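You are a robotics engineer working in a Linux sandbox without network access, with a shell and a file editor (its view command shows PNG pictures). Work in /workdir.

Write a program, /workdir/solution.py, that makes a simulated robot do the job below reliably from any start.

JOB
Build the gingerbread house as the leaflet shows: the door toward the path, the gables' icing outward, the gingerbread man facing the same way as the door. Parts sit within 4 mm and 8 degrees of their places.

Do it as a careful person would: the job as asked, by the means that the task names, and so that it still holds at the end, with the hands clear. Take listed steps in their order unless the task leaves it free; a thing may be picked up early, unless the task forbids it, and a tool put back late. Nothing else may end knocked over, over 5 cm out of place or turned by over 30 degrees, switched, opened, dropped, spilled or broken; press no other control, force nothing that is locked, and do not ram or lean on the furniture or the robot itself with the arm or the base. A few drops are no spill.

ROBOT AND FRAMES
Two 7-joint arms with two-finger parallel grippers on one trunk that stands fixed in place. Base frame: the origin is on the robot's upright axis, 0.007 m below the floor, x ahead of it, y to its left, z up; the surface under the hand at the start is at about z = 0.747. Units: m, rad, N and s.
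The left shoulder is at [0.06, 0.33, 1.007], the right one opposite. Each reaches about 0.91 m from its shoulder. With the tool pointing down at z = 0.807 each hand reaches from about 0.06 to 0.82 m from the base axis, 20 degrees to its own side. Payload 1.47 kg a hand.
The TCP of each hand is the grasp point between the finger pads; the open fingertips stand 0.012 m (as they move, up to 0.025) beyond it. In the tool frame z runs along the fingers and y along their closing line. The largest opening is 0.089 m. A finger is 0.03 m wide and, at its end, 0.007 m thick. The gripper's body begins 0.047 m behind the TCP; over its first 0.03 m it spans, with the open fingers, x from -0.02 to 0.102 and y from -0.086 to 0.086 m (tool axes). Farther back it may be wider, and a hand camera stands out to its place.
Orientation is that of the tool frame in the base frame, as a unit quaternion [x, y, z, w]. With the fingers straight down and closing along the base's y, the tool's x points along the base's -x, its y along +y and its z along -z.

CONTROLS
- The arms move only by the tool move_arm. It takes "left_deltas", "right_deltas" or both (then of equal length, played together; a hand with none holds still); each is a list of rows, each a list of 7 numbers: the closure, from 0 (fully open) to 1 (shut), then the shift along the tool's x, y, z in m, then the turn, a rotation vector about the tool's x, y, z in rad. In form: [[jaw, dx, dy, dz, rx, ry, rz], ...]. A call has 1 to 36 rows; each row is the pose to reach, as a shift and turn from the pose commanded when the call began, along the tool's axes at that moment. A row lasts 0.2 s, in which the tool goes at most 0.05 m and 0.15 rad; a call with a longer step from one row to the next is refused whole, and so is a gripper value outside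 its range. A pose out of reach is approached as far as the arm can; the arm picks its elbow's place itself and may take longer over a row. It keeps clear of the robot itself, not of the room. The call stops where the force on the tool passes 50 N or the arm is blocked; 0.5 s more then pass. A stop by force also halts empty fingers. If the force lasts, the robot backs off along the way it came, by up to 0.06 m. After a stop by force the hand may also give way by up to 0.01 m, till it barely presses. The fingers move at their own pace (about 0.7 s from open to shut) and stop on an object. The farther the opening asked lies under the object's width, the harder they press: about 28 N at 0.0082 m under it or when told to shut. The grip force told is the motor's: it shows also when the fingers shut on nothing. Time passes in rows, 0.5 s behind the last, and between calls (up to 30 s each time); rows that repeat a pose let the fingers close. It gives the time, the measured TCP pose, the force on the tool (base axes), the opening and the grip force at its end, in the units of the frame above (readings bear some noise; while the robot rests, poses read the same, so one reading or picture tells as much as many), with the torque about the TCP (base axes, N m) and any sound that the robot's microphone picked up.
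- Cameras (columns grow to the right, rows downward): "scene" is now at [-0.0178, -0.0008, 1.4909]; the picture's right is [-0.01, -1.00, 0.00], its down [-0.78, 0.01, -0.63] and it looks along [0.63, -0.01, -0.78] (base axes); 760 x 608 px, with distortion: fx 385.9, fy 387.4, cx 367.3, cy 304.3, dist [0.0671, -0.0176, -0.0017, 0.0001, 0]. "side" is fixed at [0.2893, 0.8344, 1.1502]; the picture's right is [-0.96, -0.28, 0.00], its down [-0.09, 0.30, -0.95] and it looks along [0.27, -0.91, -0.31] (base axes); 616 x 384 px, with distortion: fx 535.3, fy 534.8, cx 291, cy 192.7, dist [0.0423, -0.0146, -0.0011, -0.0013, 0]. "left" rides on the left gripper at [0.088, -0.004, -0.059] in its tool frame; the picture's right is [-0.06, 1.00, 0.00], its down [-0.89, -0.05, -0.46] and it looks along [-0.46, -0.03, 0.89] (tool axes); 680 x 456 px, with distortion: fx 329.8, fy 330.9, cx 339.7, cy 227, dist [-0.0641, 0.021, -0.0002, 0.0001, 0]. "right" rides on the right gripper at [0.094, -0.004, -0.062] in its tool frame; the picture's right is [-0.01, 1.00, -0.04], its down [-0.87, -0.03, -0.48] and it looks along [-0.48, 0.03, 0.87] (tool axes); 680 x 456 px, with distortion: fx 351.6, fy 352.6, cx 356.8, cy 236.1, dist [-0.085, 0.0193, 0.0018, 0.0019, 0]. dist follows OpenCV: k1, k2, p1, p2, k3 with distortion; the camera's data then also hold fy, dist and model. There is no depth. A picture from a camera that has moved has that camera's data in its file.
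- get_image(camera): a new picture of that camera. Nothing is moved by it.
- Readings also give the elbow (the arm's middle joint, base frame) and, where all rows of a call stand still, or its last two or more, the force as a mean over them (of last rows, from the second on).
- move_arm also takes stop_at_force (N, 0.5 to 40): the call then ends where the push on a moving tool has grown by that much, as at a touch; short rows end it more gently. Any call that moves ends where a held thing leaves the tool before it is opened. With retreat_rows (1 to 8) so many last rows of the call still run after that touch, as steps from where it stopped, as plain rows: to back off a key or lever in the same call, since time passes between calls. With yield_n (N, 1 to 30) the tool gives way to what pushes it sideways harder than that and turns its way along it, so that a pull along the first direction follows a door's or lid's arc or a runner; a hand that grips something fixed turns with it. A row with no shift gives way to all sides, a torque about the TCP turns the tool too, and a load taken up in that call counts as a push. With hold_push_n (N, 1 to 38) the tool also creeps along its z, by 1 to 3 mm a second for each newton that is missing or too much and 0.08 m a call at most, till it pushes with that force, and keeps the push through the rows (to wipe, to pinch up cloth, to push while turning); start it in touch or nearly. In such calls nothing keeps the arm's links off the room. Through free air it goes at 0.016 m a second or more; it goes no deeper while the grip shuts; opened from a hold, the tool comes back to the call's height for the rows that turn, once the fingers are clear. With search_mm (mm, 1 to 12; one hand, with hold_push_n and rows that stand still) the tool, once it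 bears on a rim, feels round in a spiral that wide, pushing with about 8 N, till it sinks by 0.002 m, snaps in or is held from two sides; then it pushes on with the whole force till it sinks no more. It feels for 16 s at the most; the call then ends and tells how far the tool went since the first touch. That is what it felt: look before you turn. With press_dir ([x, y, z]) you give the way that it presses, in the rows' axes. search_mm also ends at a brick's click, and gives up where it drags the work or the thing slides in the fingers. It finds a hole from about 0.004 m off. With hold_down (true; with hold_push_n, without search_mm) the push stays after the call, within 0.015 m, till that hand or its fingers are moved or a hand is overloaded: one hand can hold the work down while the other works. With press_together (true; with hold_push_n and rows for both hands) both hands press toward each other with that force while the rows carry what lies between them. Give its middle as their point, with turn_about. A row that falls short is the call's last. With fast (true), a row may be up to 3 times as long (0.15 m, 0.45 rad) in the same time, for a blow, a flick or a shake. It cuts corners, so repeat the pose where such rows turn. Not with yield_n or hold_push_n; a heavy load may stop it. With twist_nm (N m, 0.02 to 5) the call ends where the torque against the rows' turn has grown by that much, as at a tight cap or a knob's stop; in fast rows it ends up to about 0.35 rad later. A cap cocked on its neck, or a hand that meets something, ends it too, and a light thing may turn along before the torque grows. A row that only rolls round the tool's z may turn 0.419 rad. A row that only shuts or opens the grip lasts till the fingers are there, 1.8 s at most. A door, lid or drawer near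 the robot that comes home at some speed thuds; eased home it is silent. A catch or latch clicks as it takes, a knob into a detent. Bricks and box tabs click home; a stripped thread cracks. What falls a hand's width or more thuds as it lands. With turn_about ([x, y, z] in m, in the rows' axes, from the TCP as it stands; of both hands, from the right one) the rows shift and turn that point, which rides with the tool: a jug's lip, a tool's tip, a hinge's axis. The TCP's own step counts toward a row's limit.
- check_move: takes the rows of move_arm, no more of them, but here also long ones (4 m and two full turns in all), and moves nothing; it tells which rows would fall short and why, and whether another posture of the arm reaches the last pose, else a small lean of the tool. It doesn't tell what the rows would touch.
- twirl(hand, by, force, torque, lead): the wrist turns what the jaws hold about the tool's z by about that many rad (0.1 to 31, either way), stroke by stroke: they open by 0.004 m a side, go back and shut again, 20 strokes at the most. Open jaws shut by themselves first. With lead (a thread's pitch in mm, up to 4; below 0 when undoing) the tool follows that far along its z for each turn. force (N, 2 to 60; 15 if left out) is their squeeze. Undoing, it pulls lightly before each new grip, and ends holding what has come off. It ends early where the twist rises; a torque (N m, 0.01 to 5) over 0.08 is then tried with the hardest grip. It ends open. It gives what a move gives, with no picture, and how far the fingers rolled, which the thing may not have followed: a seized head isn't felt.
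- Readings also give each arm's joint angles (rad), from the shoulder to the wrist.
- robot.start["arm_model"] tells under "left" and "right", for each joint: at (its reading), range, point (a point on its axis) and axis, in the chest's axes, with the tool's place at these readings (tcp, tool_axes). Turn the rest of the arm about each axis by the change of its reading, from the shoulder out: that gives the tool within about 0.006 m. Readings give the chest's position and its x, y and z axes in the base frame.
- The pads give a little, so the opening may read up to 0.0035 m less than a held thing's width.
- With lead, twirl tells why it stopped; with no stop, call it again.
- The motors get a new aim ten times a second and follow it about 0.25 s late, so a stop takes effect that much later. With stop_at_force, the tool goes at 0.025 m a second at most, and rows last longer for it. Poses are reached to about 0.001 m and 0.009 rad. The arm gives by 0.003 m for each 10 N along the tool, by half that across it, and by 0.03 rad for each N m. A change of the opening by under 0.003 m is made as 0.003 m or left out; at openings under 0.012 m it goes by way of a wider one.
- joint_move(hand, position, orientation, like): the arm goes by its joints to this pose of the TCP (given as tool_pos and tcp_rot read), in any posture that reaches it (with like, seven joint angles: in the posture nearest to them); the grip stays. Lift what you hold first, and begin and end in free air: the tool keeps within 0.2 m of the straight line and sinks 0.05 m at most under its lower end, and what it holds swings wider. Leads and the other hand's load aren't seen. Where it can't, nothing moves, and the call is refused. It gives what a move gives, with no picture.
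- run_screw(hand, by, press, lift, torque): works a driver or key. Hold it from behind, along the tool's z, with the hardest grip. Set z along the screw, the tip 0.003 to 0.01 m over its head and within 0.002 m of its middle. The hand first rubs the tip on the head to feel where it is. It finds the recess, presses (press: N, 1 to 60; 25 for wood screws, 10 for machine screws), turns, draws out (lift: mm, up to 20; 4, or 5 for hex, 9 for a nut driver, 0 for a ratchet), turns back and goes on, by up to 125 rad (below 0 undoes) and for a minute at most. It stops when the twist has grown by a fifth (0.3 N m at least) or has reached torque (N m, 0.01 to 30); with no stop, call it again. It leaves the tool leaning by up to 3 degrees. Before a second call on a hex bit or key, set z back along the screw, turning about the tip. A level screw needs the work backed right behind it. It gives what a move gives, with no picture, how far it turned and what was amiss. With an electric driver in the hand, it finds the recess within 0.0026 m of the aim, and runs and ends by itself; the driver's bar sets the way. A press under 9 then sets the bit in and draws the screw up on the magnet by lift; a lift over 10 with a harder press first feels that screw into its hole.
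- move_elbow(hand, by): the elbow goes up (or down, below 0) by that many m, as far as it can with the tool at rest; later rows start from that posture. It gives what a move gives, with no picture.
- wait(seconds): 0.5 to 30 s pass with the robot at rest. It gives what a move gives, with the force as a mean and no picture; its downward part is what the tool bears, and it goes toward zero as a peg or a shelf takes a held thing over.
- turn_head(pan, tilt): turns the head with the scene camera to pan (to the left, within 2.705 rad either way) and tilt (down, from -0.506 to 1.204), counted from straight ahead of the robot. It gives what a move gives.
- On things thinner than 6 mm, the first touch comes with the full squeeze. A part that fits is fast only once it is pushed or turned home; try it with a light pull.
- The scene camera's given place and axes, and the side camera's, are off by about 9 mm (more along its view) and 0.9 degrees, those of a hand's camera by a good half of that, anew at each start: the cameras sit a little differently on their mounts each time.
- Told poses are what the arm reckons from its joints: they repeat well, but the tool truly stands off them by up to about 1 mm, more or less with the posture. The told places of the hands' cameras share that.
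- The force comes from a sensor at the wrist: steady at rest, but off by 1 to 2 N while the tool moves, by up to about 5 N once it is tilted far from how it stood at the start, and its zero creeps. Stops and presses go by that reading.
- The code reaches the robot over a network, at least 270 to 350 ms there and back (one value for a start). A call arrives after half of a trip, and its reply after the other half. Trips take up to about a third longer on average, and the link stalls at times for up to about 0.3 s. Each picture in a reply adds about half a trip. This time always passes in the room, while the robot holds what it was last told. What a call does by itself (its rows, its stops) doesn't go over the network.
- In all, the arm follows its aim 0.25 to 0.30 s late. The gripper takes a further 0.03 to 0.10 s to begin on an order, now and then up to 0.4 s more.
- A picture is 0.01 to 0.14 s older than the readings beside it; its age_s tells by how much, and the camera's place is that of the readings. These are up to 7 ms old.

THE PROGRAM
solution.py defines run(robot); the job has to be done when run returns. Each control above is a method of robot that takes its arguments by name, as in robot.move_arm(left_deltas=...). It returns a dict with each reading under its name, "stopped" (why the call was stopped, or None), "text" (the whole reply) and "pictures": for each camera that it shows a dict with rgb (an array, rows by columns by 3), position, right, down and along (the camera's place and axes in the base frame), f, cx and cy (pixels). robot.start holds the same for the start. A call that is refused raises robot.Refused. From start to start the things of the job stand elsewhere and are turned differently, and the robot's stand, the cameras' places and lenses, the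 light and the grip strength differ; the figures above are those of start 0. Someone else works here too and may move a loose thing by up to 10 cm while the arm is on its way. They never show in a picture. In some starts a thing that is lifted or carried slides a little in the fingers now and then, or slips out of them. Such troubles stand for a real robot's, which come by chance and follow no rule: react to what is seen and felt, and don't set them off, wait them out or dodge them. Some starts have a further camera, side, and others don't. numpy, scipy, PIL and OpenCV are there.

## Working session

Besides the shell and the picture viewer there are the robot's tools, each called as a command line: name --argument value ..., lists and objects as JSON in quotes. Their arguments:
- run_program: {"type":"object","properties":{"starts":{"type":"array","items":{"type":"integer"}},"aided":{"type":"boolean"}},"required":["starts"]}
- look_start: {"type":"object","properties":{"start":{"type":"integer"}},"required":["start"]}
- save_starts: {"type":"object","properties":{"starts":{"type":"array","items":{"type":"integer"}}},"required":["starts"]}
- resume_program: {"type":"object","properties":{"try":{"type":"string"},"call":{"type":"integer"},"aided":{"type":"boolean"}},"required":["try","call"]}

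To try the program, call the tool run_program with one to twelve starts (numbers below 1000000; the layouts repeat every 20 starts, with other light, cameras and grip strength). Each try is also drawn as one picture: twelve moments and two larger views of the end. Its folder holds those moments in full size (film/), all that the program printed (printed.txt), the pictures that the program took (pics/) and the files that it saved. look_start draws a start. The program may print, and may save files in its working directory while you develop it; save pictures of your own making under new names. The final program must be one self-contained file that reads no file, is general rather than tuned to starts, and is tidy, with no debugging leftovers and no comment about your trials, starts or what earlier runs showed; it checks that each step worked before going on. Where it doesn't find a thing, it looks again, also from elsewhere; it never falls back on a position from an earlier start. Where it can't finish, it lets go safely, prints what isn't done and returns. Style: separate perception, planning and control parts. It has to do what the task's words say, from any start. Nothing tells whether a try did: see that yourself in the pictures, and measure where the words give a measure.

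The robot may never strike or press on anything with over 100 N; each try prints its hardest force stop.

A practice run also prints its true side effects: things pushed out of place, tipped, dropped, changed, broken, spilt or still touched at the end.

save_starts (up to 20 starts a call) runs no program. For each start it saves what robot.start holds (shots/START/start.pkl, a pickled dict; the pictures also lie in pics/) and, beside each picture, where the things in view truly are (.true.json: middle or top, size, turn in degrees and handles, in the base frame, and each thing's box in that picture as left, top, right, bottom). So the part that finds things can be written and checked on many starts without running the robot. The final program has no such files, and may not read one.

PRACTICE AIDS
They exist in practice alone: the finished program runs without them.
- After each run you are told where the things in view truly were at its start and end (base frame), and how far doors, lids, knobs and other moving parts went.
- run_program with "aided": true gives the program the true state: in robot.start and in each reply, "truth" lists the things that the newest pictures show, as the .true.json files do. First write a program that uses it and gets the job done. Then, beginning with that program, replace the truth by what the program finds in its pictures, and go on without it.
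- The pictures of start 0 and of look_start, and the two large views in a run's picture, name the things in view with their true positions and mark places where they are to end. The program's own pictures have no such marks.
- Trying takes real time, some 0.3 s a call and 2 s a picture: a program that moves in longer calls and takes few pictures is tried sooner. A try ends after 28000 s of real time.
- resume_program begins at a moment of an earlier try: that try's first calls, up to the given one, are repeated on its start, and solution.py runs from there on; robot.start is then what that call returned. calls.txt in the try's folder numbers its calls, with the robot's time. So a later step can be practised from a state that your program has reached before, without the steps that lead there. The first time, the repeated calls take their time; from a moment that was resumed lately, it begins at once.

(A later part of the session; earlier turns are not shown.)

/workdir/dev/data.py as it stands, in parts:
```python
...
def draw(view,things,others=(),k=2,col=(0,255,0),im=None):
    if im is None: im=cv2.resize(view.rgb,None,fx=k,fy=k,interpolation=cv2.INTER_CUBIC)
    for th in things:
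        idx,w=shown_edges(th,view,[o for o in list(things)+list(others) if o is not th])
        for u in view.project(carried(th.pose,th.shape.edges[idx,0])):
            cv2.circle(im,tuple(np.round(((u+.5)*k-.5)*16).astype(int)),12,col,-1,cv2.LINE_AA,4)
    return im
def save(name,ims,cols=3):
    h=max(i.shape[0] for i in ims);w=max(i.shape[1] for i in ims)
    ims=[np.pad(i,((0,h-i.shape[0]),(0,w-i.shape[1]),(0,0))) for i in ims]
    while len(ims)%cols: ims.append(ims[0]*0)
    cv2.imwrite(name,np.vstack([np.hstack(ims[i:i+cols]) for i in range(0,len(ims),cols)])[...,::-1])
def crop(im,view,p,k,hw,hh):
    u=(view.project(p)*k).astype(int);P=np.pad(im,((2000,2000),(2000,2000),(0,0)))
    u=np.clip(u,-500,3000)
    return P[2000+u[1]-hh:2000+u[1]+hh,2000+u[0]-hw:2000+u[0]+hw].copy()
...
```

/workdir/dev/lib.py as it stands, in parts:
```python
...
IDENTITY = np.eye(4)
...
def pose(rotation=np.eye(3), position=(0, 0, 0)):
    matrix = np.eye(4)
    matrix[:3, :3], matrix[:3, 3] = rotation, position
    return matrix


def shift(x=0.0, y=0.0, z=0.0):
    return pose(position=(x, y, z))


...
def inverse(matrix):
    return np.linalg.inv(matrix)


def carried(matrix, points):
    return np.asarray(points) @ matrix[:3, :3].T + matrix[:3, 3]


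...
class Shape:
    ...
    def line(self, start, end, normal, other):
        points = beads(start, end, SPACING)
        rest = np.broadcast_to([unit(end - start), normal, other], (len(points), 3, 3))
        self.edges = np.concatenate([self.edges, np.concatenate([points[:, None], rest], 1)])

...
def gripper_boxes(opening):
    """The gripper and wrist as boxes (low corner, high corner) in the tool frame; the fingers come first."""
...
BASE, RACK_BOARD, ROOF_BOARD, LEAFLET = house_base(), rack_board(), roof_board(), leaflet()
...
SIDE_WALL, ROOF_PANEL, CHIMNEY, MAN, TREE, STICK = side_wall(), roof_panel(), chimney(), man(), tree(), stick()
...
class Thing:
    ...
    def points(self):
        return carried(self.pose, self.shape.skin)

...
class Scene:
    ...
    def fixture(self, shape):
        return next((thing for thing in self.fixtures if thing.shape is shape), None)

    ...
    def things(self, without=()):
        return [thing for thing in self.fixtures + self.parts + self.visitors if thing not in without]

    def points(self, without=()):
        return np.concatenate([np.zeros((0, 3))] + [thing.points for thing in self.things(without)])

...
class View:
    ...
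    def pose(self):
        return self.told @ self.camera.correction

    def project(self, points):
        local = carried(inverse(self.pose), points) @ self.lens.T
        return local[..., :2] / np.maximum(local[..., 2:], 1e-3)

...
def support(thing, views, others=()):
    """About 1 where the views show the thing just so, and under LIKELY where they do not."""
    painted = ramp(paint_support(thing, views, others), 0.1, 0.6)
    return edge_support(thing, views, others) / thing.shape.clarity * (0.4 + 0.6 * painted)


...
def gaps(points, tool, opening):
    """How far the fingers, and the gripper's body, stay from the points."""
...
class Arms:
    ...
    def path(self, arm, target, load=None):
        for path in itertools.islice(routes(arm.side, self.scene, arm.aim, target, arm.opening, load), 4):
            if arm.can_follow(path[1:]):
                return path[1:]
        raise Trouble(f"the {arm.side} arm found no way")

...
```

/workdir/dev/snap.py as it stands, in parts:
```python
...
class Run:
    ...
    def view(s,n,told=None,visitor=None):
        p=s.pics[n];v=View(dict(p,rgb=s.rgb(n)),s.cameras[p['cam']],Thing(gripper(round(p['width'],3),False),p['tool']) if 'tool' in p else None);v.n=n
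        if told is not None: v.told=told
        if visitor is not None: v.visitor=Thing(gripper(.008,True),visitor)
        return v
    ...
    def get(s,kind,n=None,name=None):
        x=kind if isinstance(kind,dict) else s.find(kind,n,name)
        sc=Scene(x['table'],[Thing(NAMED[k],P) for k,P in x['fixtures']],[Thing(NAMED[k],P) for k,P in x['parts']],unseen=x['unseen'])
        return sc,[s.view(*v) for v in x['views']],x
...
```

View /tmp/a.png

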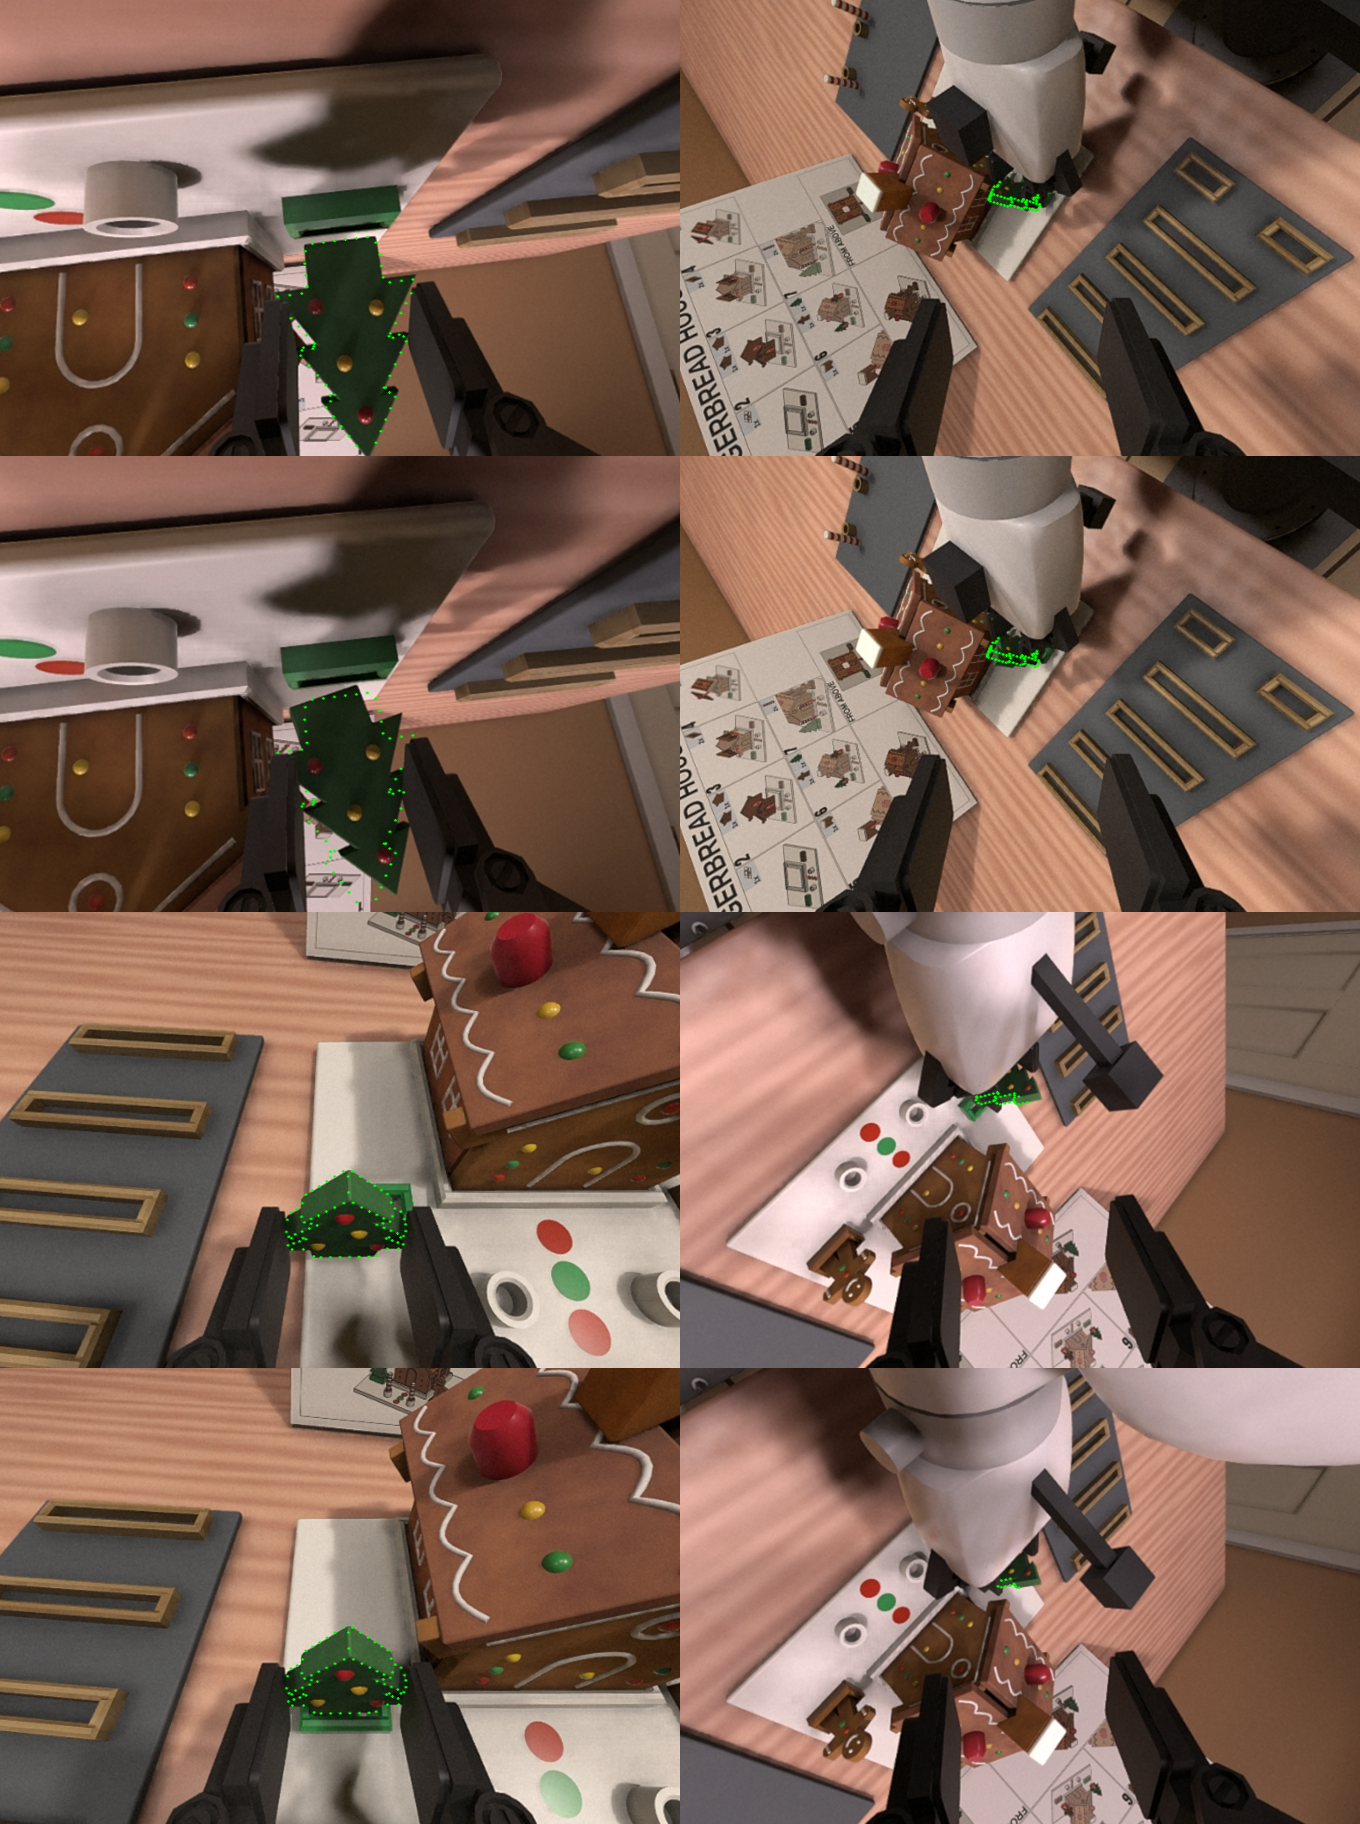

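```bash
cd /workdir && cat > /tmp/t5.py <<'E'
import sys;sys.path.insert(0,'/workdir/dev')
from snap import *
r=Run('033_start63');ims=[]
def boxes(im,v,tool,w,k):
    for lo,hi in gripper_boxes(round(w,3)):
        C=np.array(list(itertools.product(*zip(lo,hi))));u=((v.project(carried(tool,C))+.5)*k).astype(int)
        for i in range(8):
            for j in range(i):
                if bin(i^j).count('1')==1: cv2.line(im,tuple(u[i]),tuple(u[j]),(0,255,255),1,cv2.LINE_AA)
for x in r.snaps:
    if x['kind']=='hand' and len(x['views'])>1 and x['n'] in(507,512,635,429,425,572,601,717):
        sc,views,x=r.get(x);v=views[1];k=4
        im=(255*(cv2.resize(v.rgb,None,fx=k,fy=k,interpolation=cv2.INTER_CUBIC)/255.)**.55).astype(np.uint8);boxes(im,v,x['tool'],r.pics[views[0].n]['width'],k)
        draw(v,[p for p in sc.parts if p.shape in(ROOF_PANEL,DOOR_GABLE)],k=k,im=im)
        ims.append(crop(im,v,carried(x['tool'],(0,0,-.04)),k,330,330));print(x['n'])
        if x['n']==635:
            T=shift(z=-.017)@x['tool']
            for w in(.04,.052): print(w,[np.round(np.array(gaps(p.points,T,w))*1e3,1) for p in sc.parts if p.shape in(ROOF_PANEL,DOOR_GABLE)])
            for b in np.arange(0,.06,.01): print(b,np.round(np.array(gaps(sc.points(),T@shift(z=-b),.052))*1e3,1))
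            P=carried(inverse(T),np.concatenate([p.points for p in sc.parts if p.shape is ROOF_PANEL]));print(P[np.argsort([gaps(p[None],IDENTITY,.052)[0] for p in P])[:3]]*1e3)
        if x['n']==507:
            for dz in(0,.005,.01,.017):
              T=shift(z=-dz)@x['tool'];P=carried(inverse(T),np.concatenate([p.points for p in sc.parts if p.shape in(ROOF_PANEL,DOOR_GABLE)]));g=np.array([gaps(p[None],IDENTITY,.041)[0] for p in P]);print(dz,g.min(),P[g.argmin()]*1e3)
save('/tmp/a.png',ims,3)
for n,name,kw,rep in r.rec:
    if (505<=n<=510 or 635<=n<=644) and name=='move_arm':
        s='left' if 'left_deltas' in kw else 'right';d=kw[s+'_deltas'];print(n,len(d),np.array(d[-1][1:4])*1e3,np.array(d[-1][4:]),rep[s+'_wrist_force'],rep[s+'_width'],rep[s+'_gripper_force'],(rep['stopped'] or '')[:20])
E
python3 /tmp/t5.py
```

```text
425
429
507
0 0.004857289624414216 [-18.73 -27.63  26.69]
0.005 0.005940925544262286 [-20.25 -29.75  25.22]
0.01 0.00802598963615435 [-20.77 -32.95  24.78]
0.017 0.011988617520655732 [-25.71 -32.89  19.82]
512
572
601
635
0.04 [array([10.4, 61.9]), array([16.8, 51.4]), array([1000., 1000.])]
0.052 [array([ 8. , 61.9]), array([15.5, 51.4]), array([1000., 1000.])]
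0.0 [ 8.  40.9]
0.01 [14.6 50. ]
0.02 [17.4 59.4]
0.03 [24.7 69. ]
0.04 [29.8 78.7]
0.05 [1000. 1000.]
[[30.43 34.3  10.11]
 [31.42 34.29 11.83]
 [31.41 35.9   9.55]]
505 7 [-17.36 -14.41  16.75] [0. 0. 0.] [-0.5, -0.8, 0.4] 0.0413 16.4 
508 3 [ 0.31  0.36 -0.3 ] [-0.  0.  0.] [-0.5, -0.8, 0.4] 0.0413 16.6 
509 22 [16.7  -0.1  16.84] [-0.  0.  0.] [-0.7, -1.2, 1.5] 0.0368 5.7 stopped in row 3 (ri
510 3 [-2.11  0.03 -2.14] [-0. -0.  0.] [-0.5, -0.7, 0.2] 0.0365 5.1 
636 3 [0.04 0.17 0.08] [-0. -0.  0.] [1.0, -0.7, -0.2] 0.0413 16.4 
637 22 [-20.69   0.18  12.08] [-0. -0.  0.] [1.0, -0.5, 1.3] 0.0413 16.4 stopped in row 17 (l
638 2 [ 0. -0. -0.] [0. 0. 0.] [1.2, -0.3, 0.6] 0.052 0.0 
639 7 [  0.   0. -55.] [ 0. -0.  0.] [1.1, -0.3, 0.4] 0.052 0.1 
642 17 [ -77.59 -333.33 -332.73] [ 0.41 -0.54  1.57] [0.3, -0.2, -0.6] 0.0515 0.0 
644 16 [ 90.81 -27.86 -43.56] [ 0.29 -0.64 -1.5 ] [1.4, -0.1, 0.2] 0.052 0.1 
```

View /tmp/a.png

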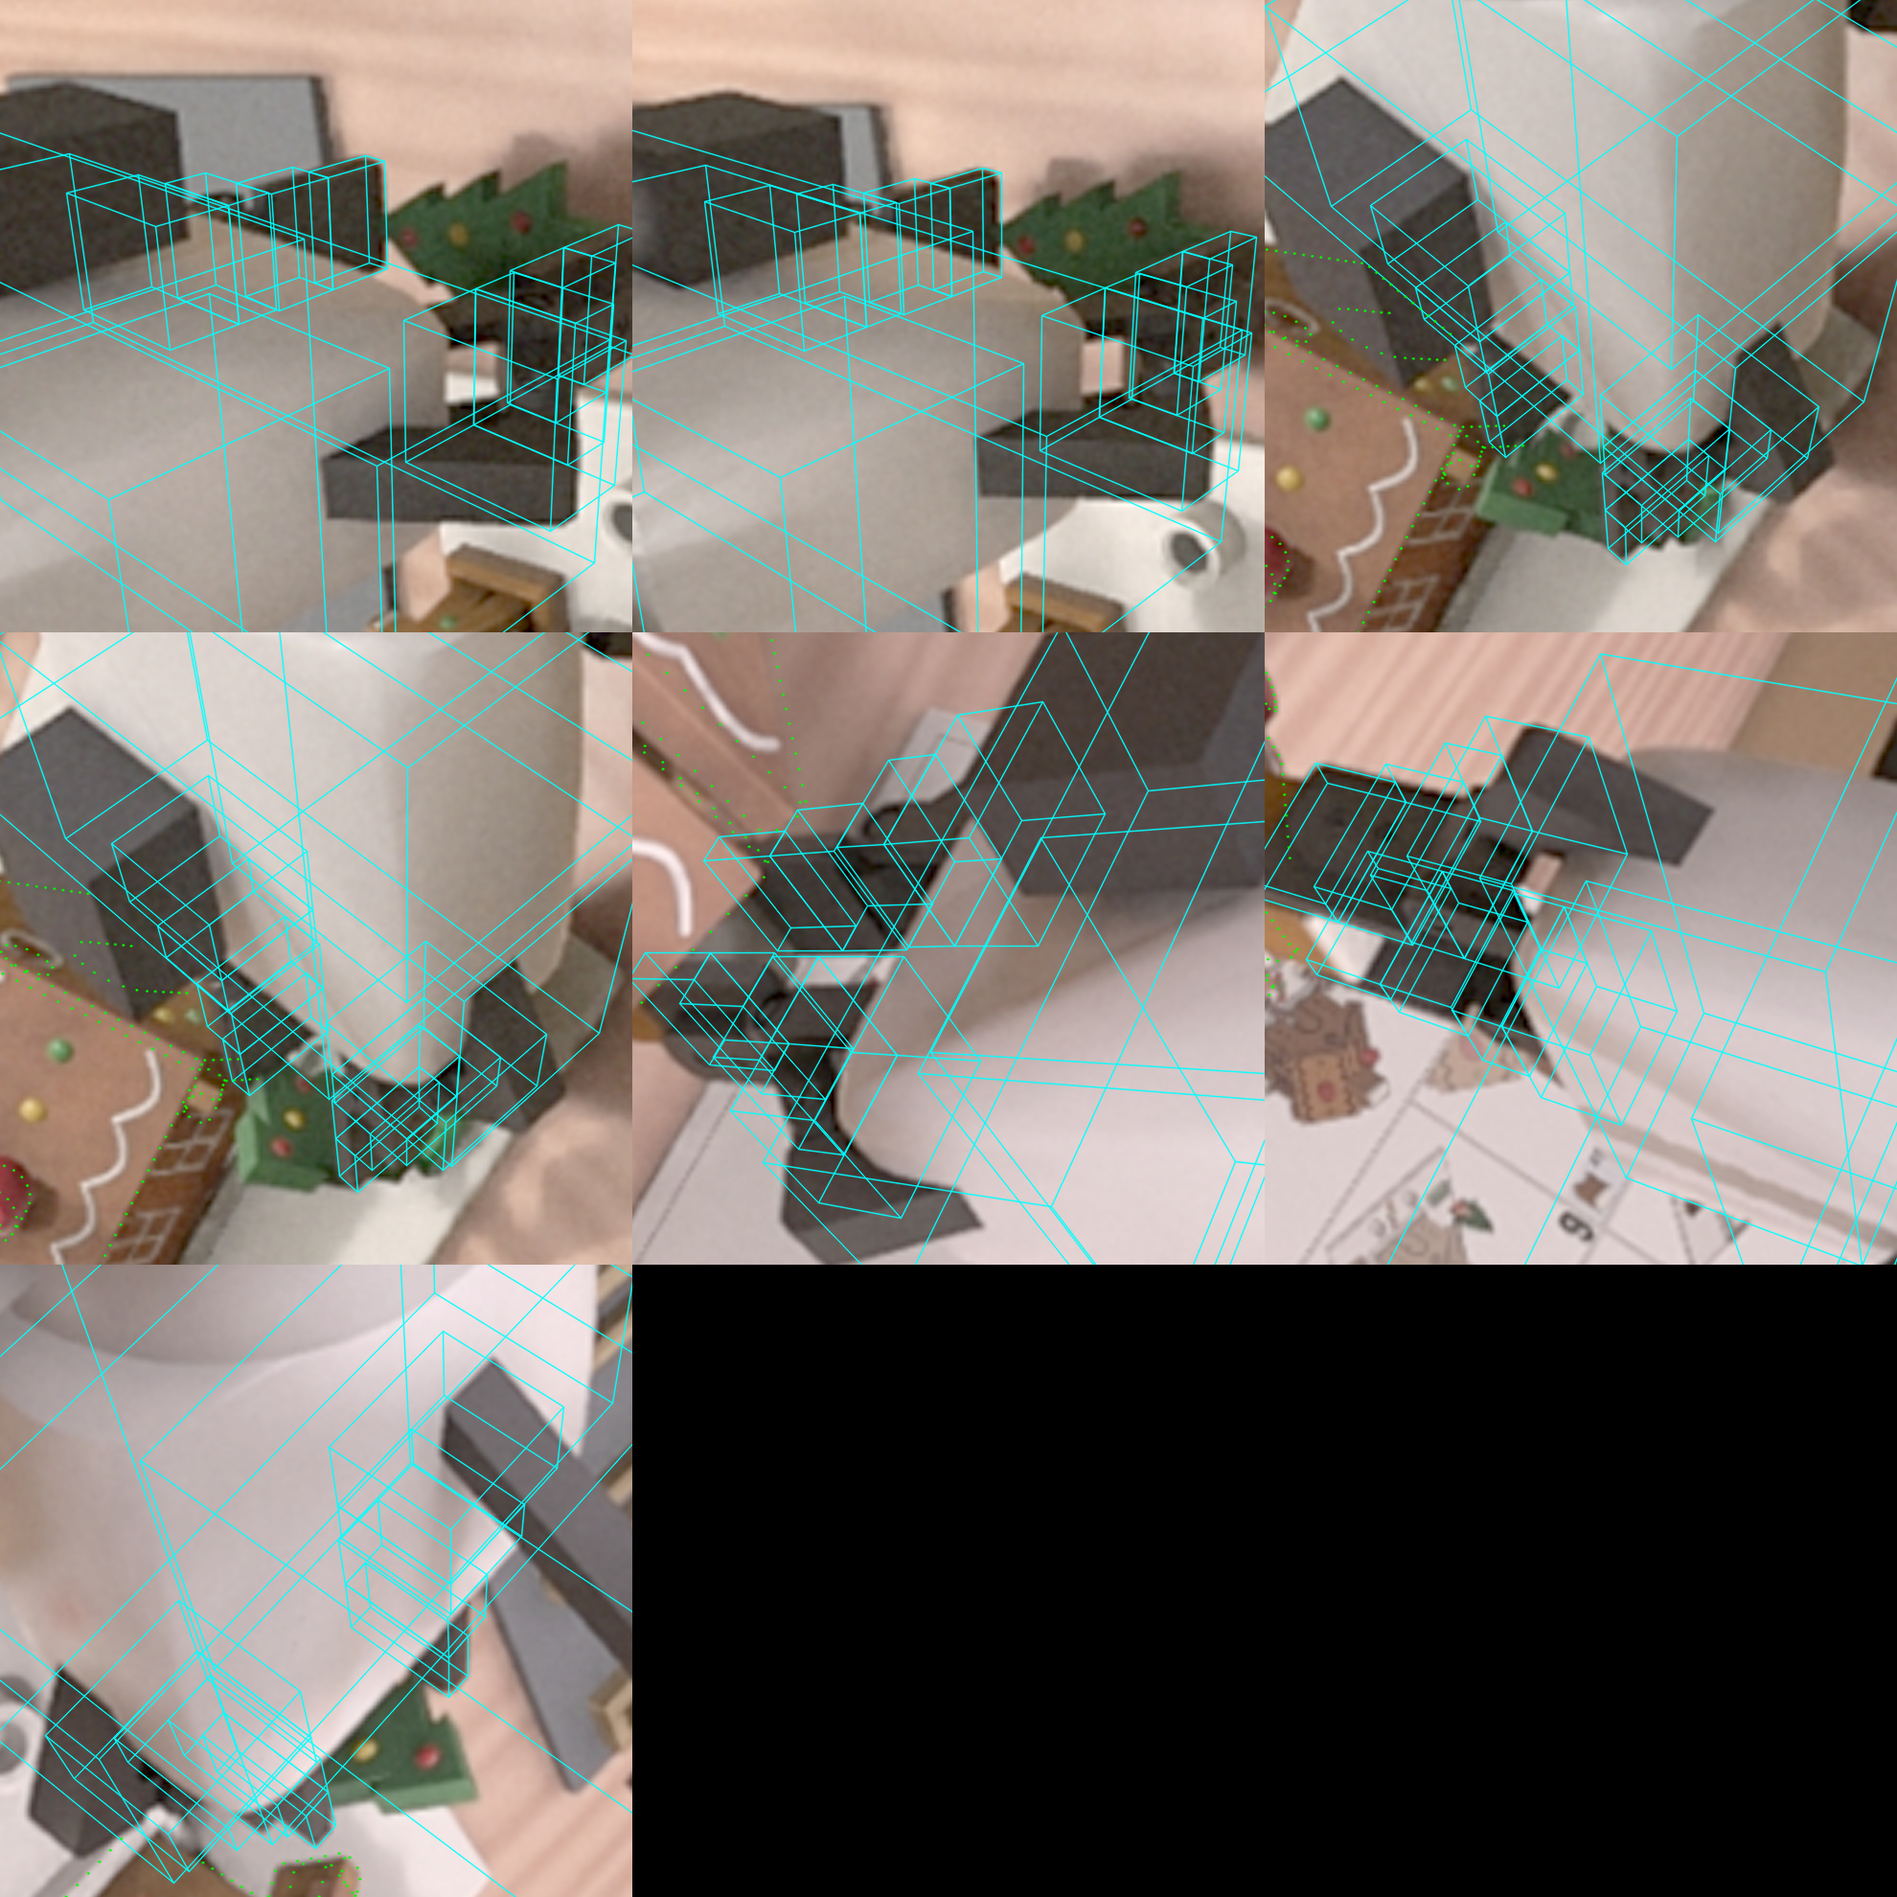

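```bash
cd /workdir && cat > /tmp/t5.py <<'E'
import sys;sys.path.insert(0,'/workdir/dev')
from snap import *
r=Run('033_start63');ims=[]
sc,views,x=r.get('hand',635)
for n in [k for k in sorted(r.pics) if 605<=k<=645]:
    v=r.view(n);out=[]
    for p in sc.parts:
        if p.shape in(ROOF_PANEL,CHIMNEY):
            o=sc.things(without=[p]);B=sc.fixture(BASE).pose
            s=[support(Thing(p.shape,pose(position=B[:3,1]*d)@p.pose),[v],o) for d in np.arange(-2,10)*.001];out.append((p.shape.name[:4],int(np.argmax(s))-2,round(float(max(s)),2)))
    print(n,r.pics[n]['cam'],out)
    if n in(616,618,627,640): ims.append(draw(v,[p for p in sc.parts],sc.things(),k=1))
save('/tmp/a.png',ims,2)
E
python3 /tmp/t5.py
```

```text
606 left [('roof', 1, 0.74), ('roof', 0, 1.1), ('chim', 0, 0.92)]
611 left [('roof', 2, 0.91), ('roof', 0, 1.05), ('chim', 0, 0.84)]
616 left [('roof', 2, 0.87), ('roof', 1, 0.7), ('chim', -2, 0.0)]
618 left [('roof', 2, 0.9), ('roof', 0, 0.38), ('chim', -2, 0.0)]
627 left [('roof', 6, 0.86), ('roof', 8, 0.33), ('chim', 7, 0.56)]
628 right [('roof', 6, 0.6), ('roof', 1, 0.68), ('chim', 8, 0.78)]
631 left [('roof', 6, 0.95), ('roof', -2, 0.0), ('chim', 6, 0.31)]
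632 right [('roof', 6, 0.58), ('roof', 0, 0.65), ('chim', 8, 0.75)]
634 left [('roof', 6, 0.82), ('roof', -2, 0.0), ('chim', 7, 0.42)]
635 right [('roof', 6, 0.6), ('roof', 0, 0.65), ('chim', 7, 0.77)]
640 left [('roof', 7, 0.89), ('roof', 0, 0.79), ('chim', 7, 0.46)]
645 left [('roof', 6, 0.99), ('roof', 0, 0.54), ('chim', 7, 0.54)]
```

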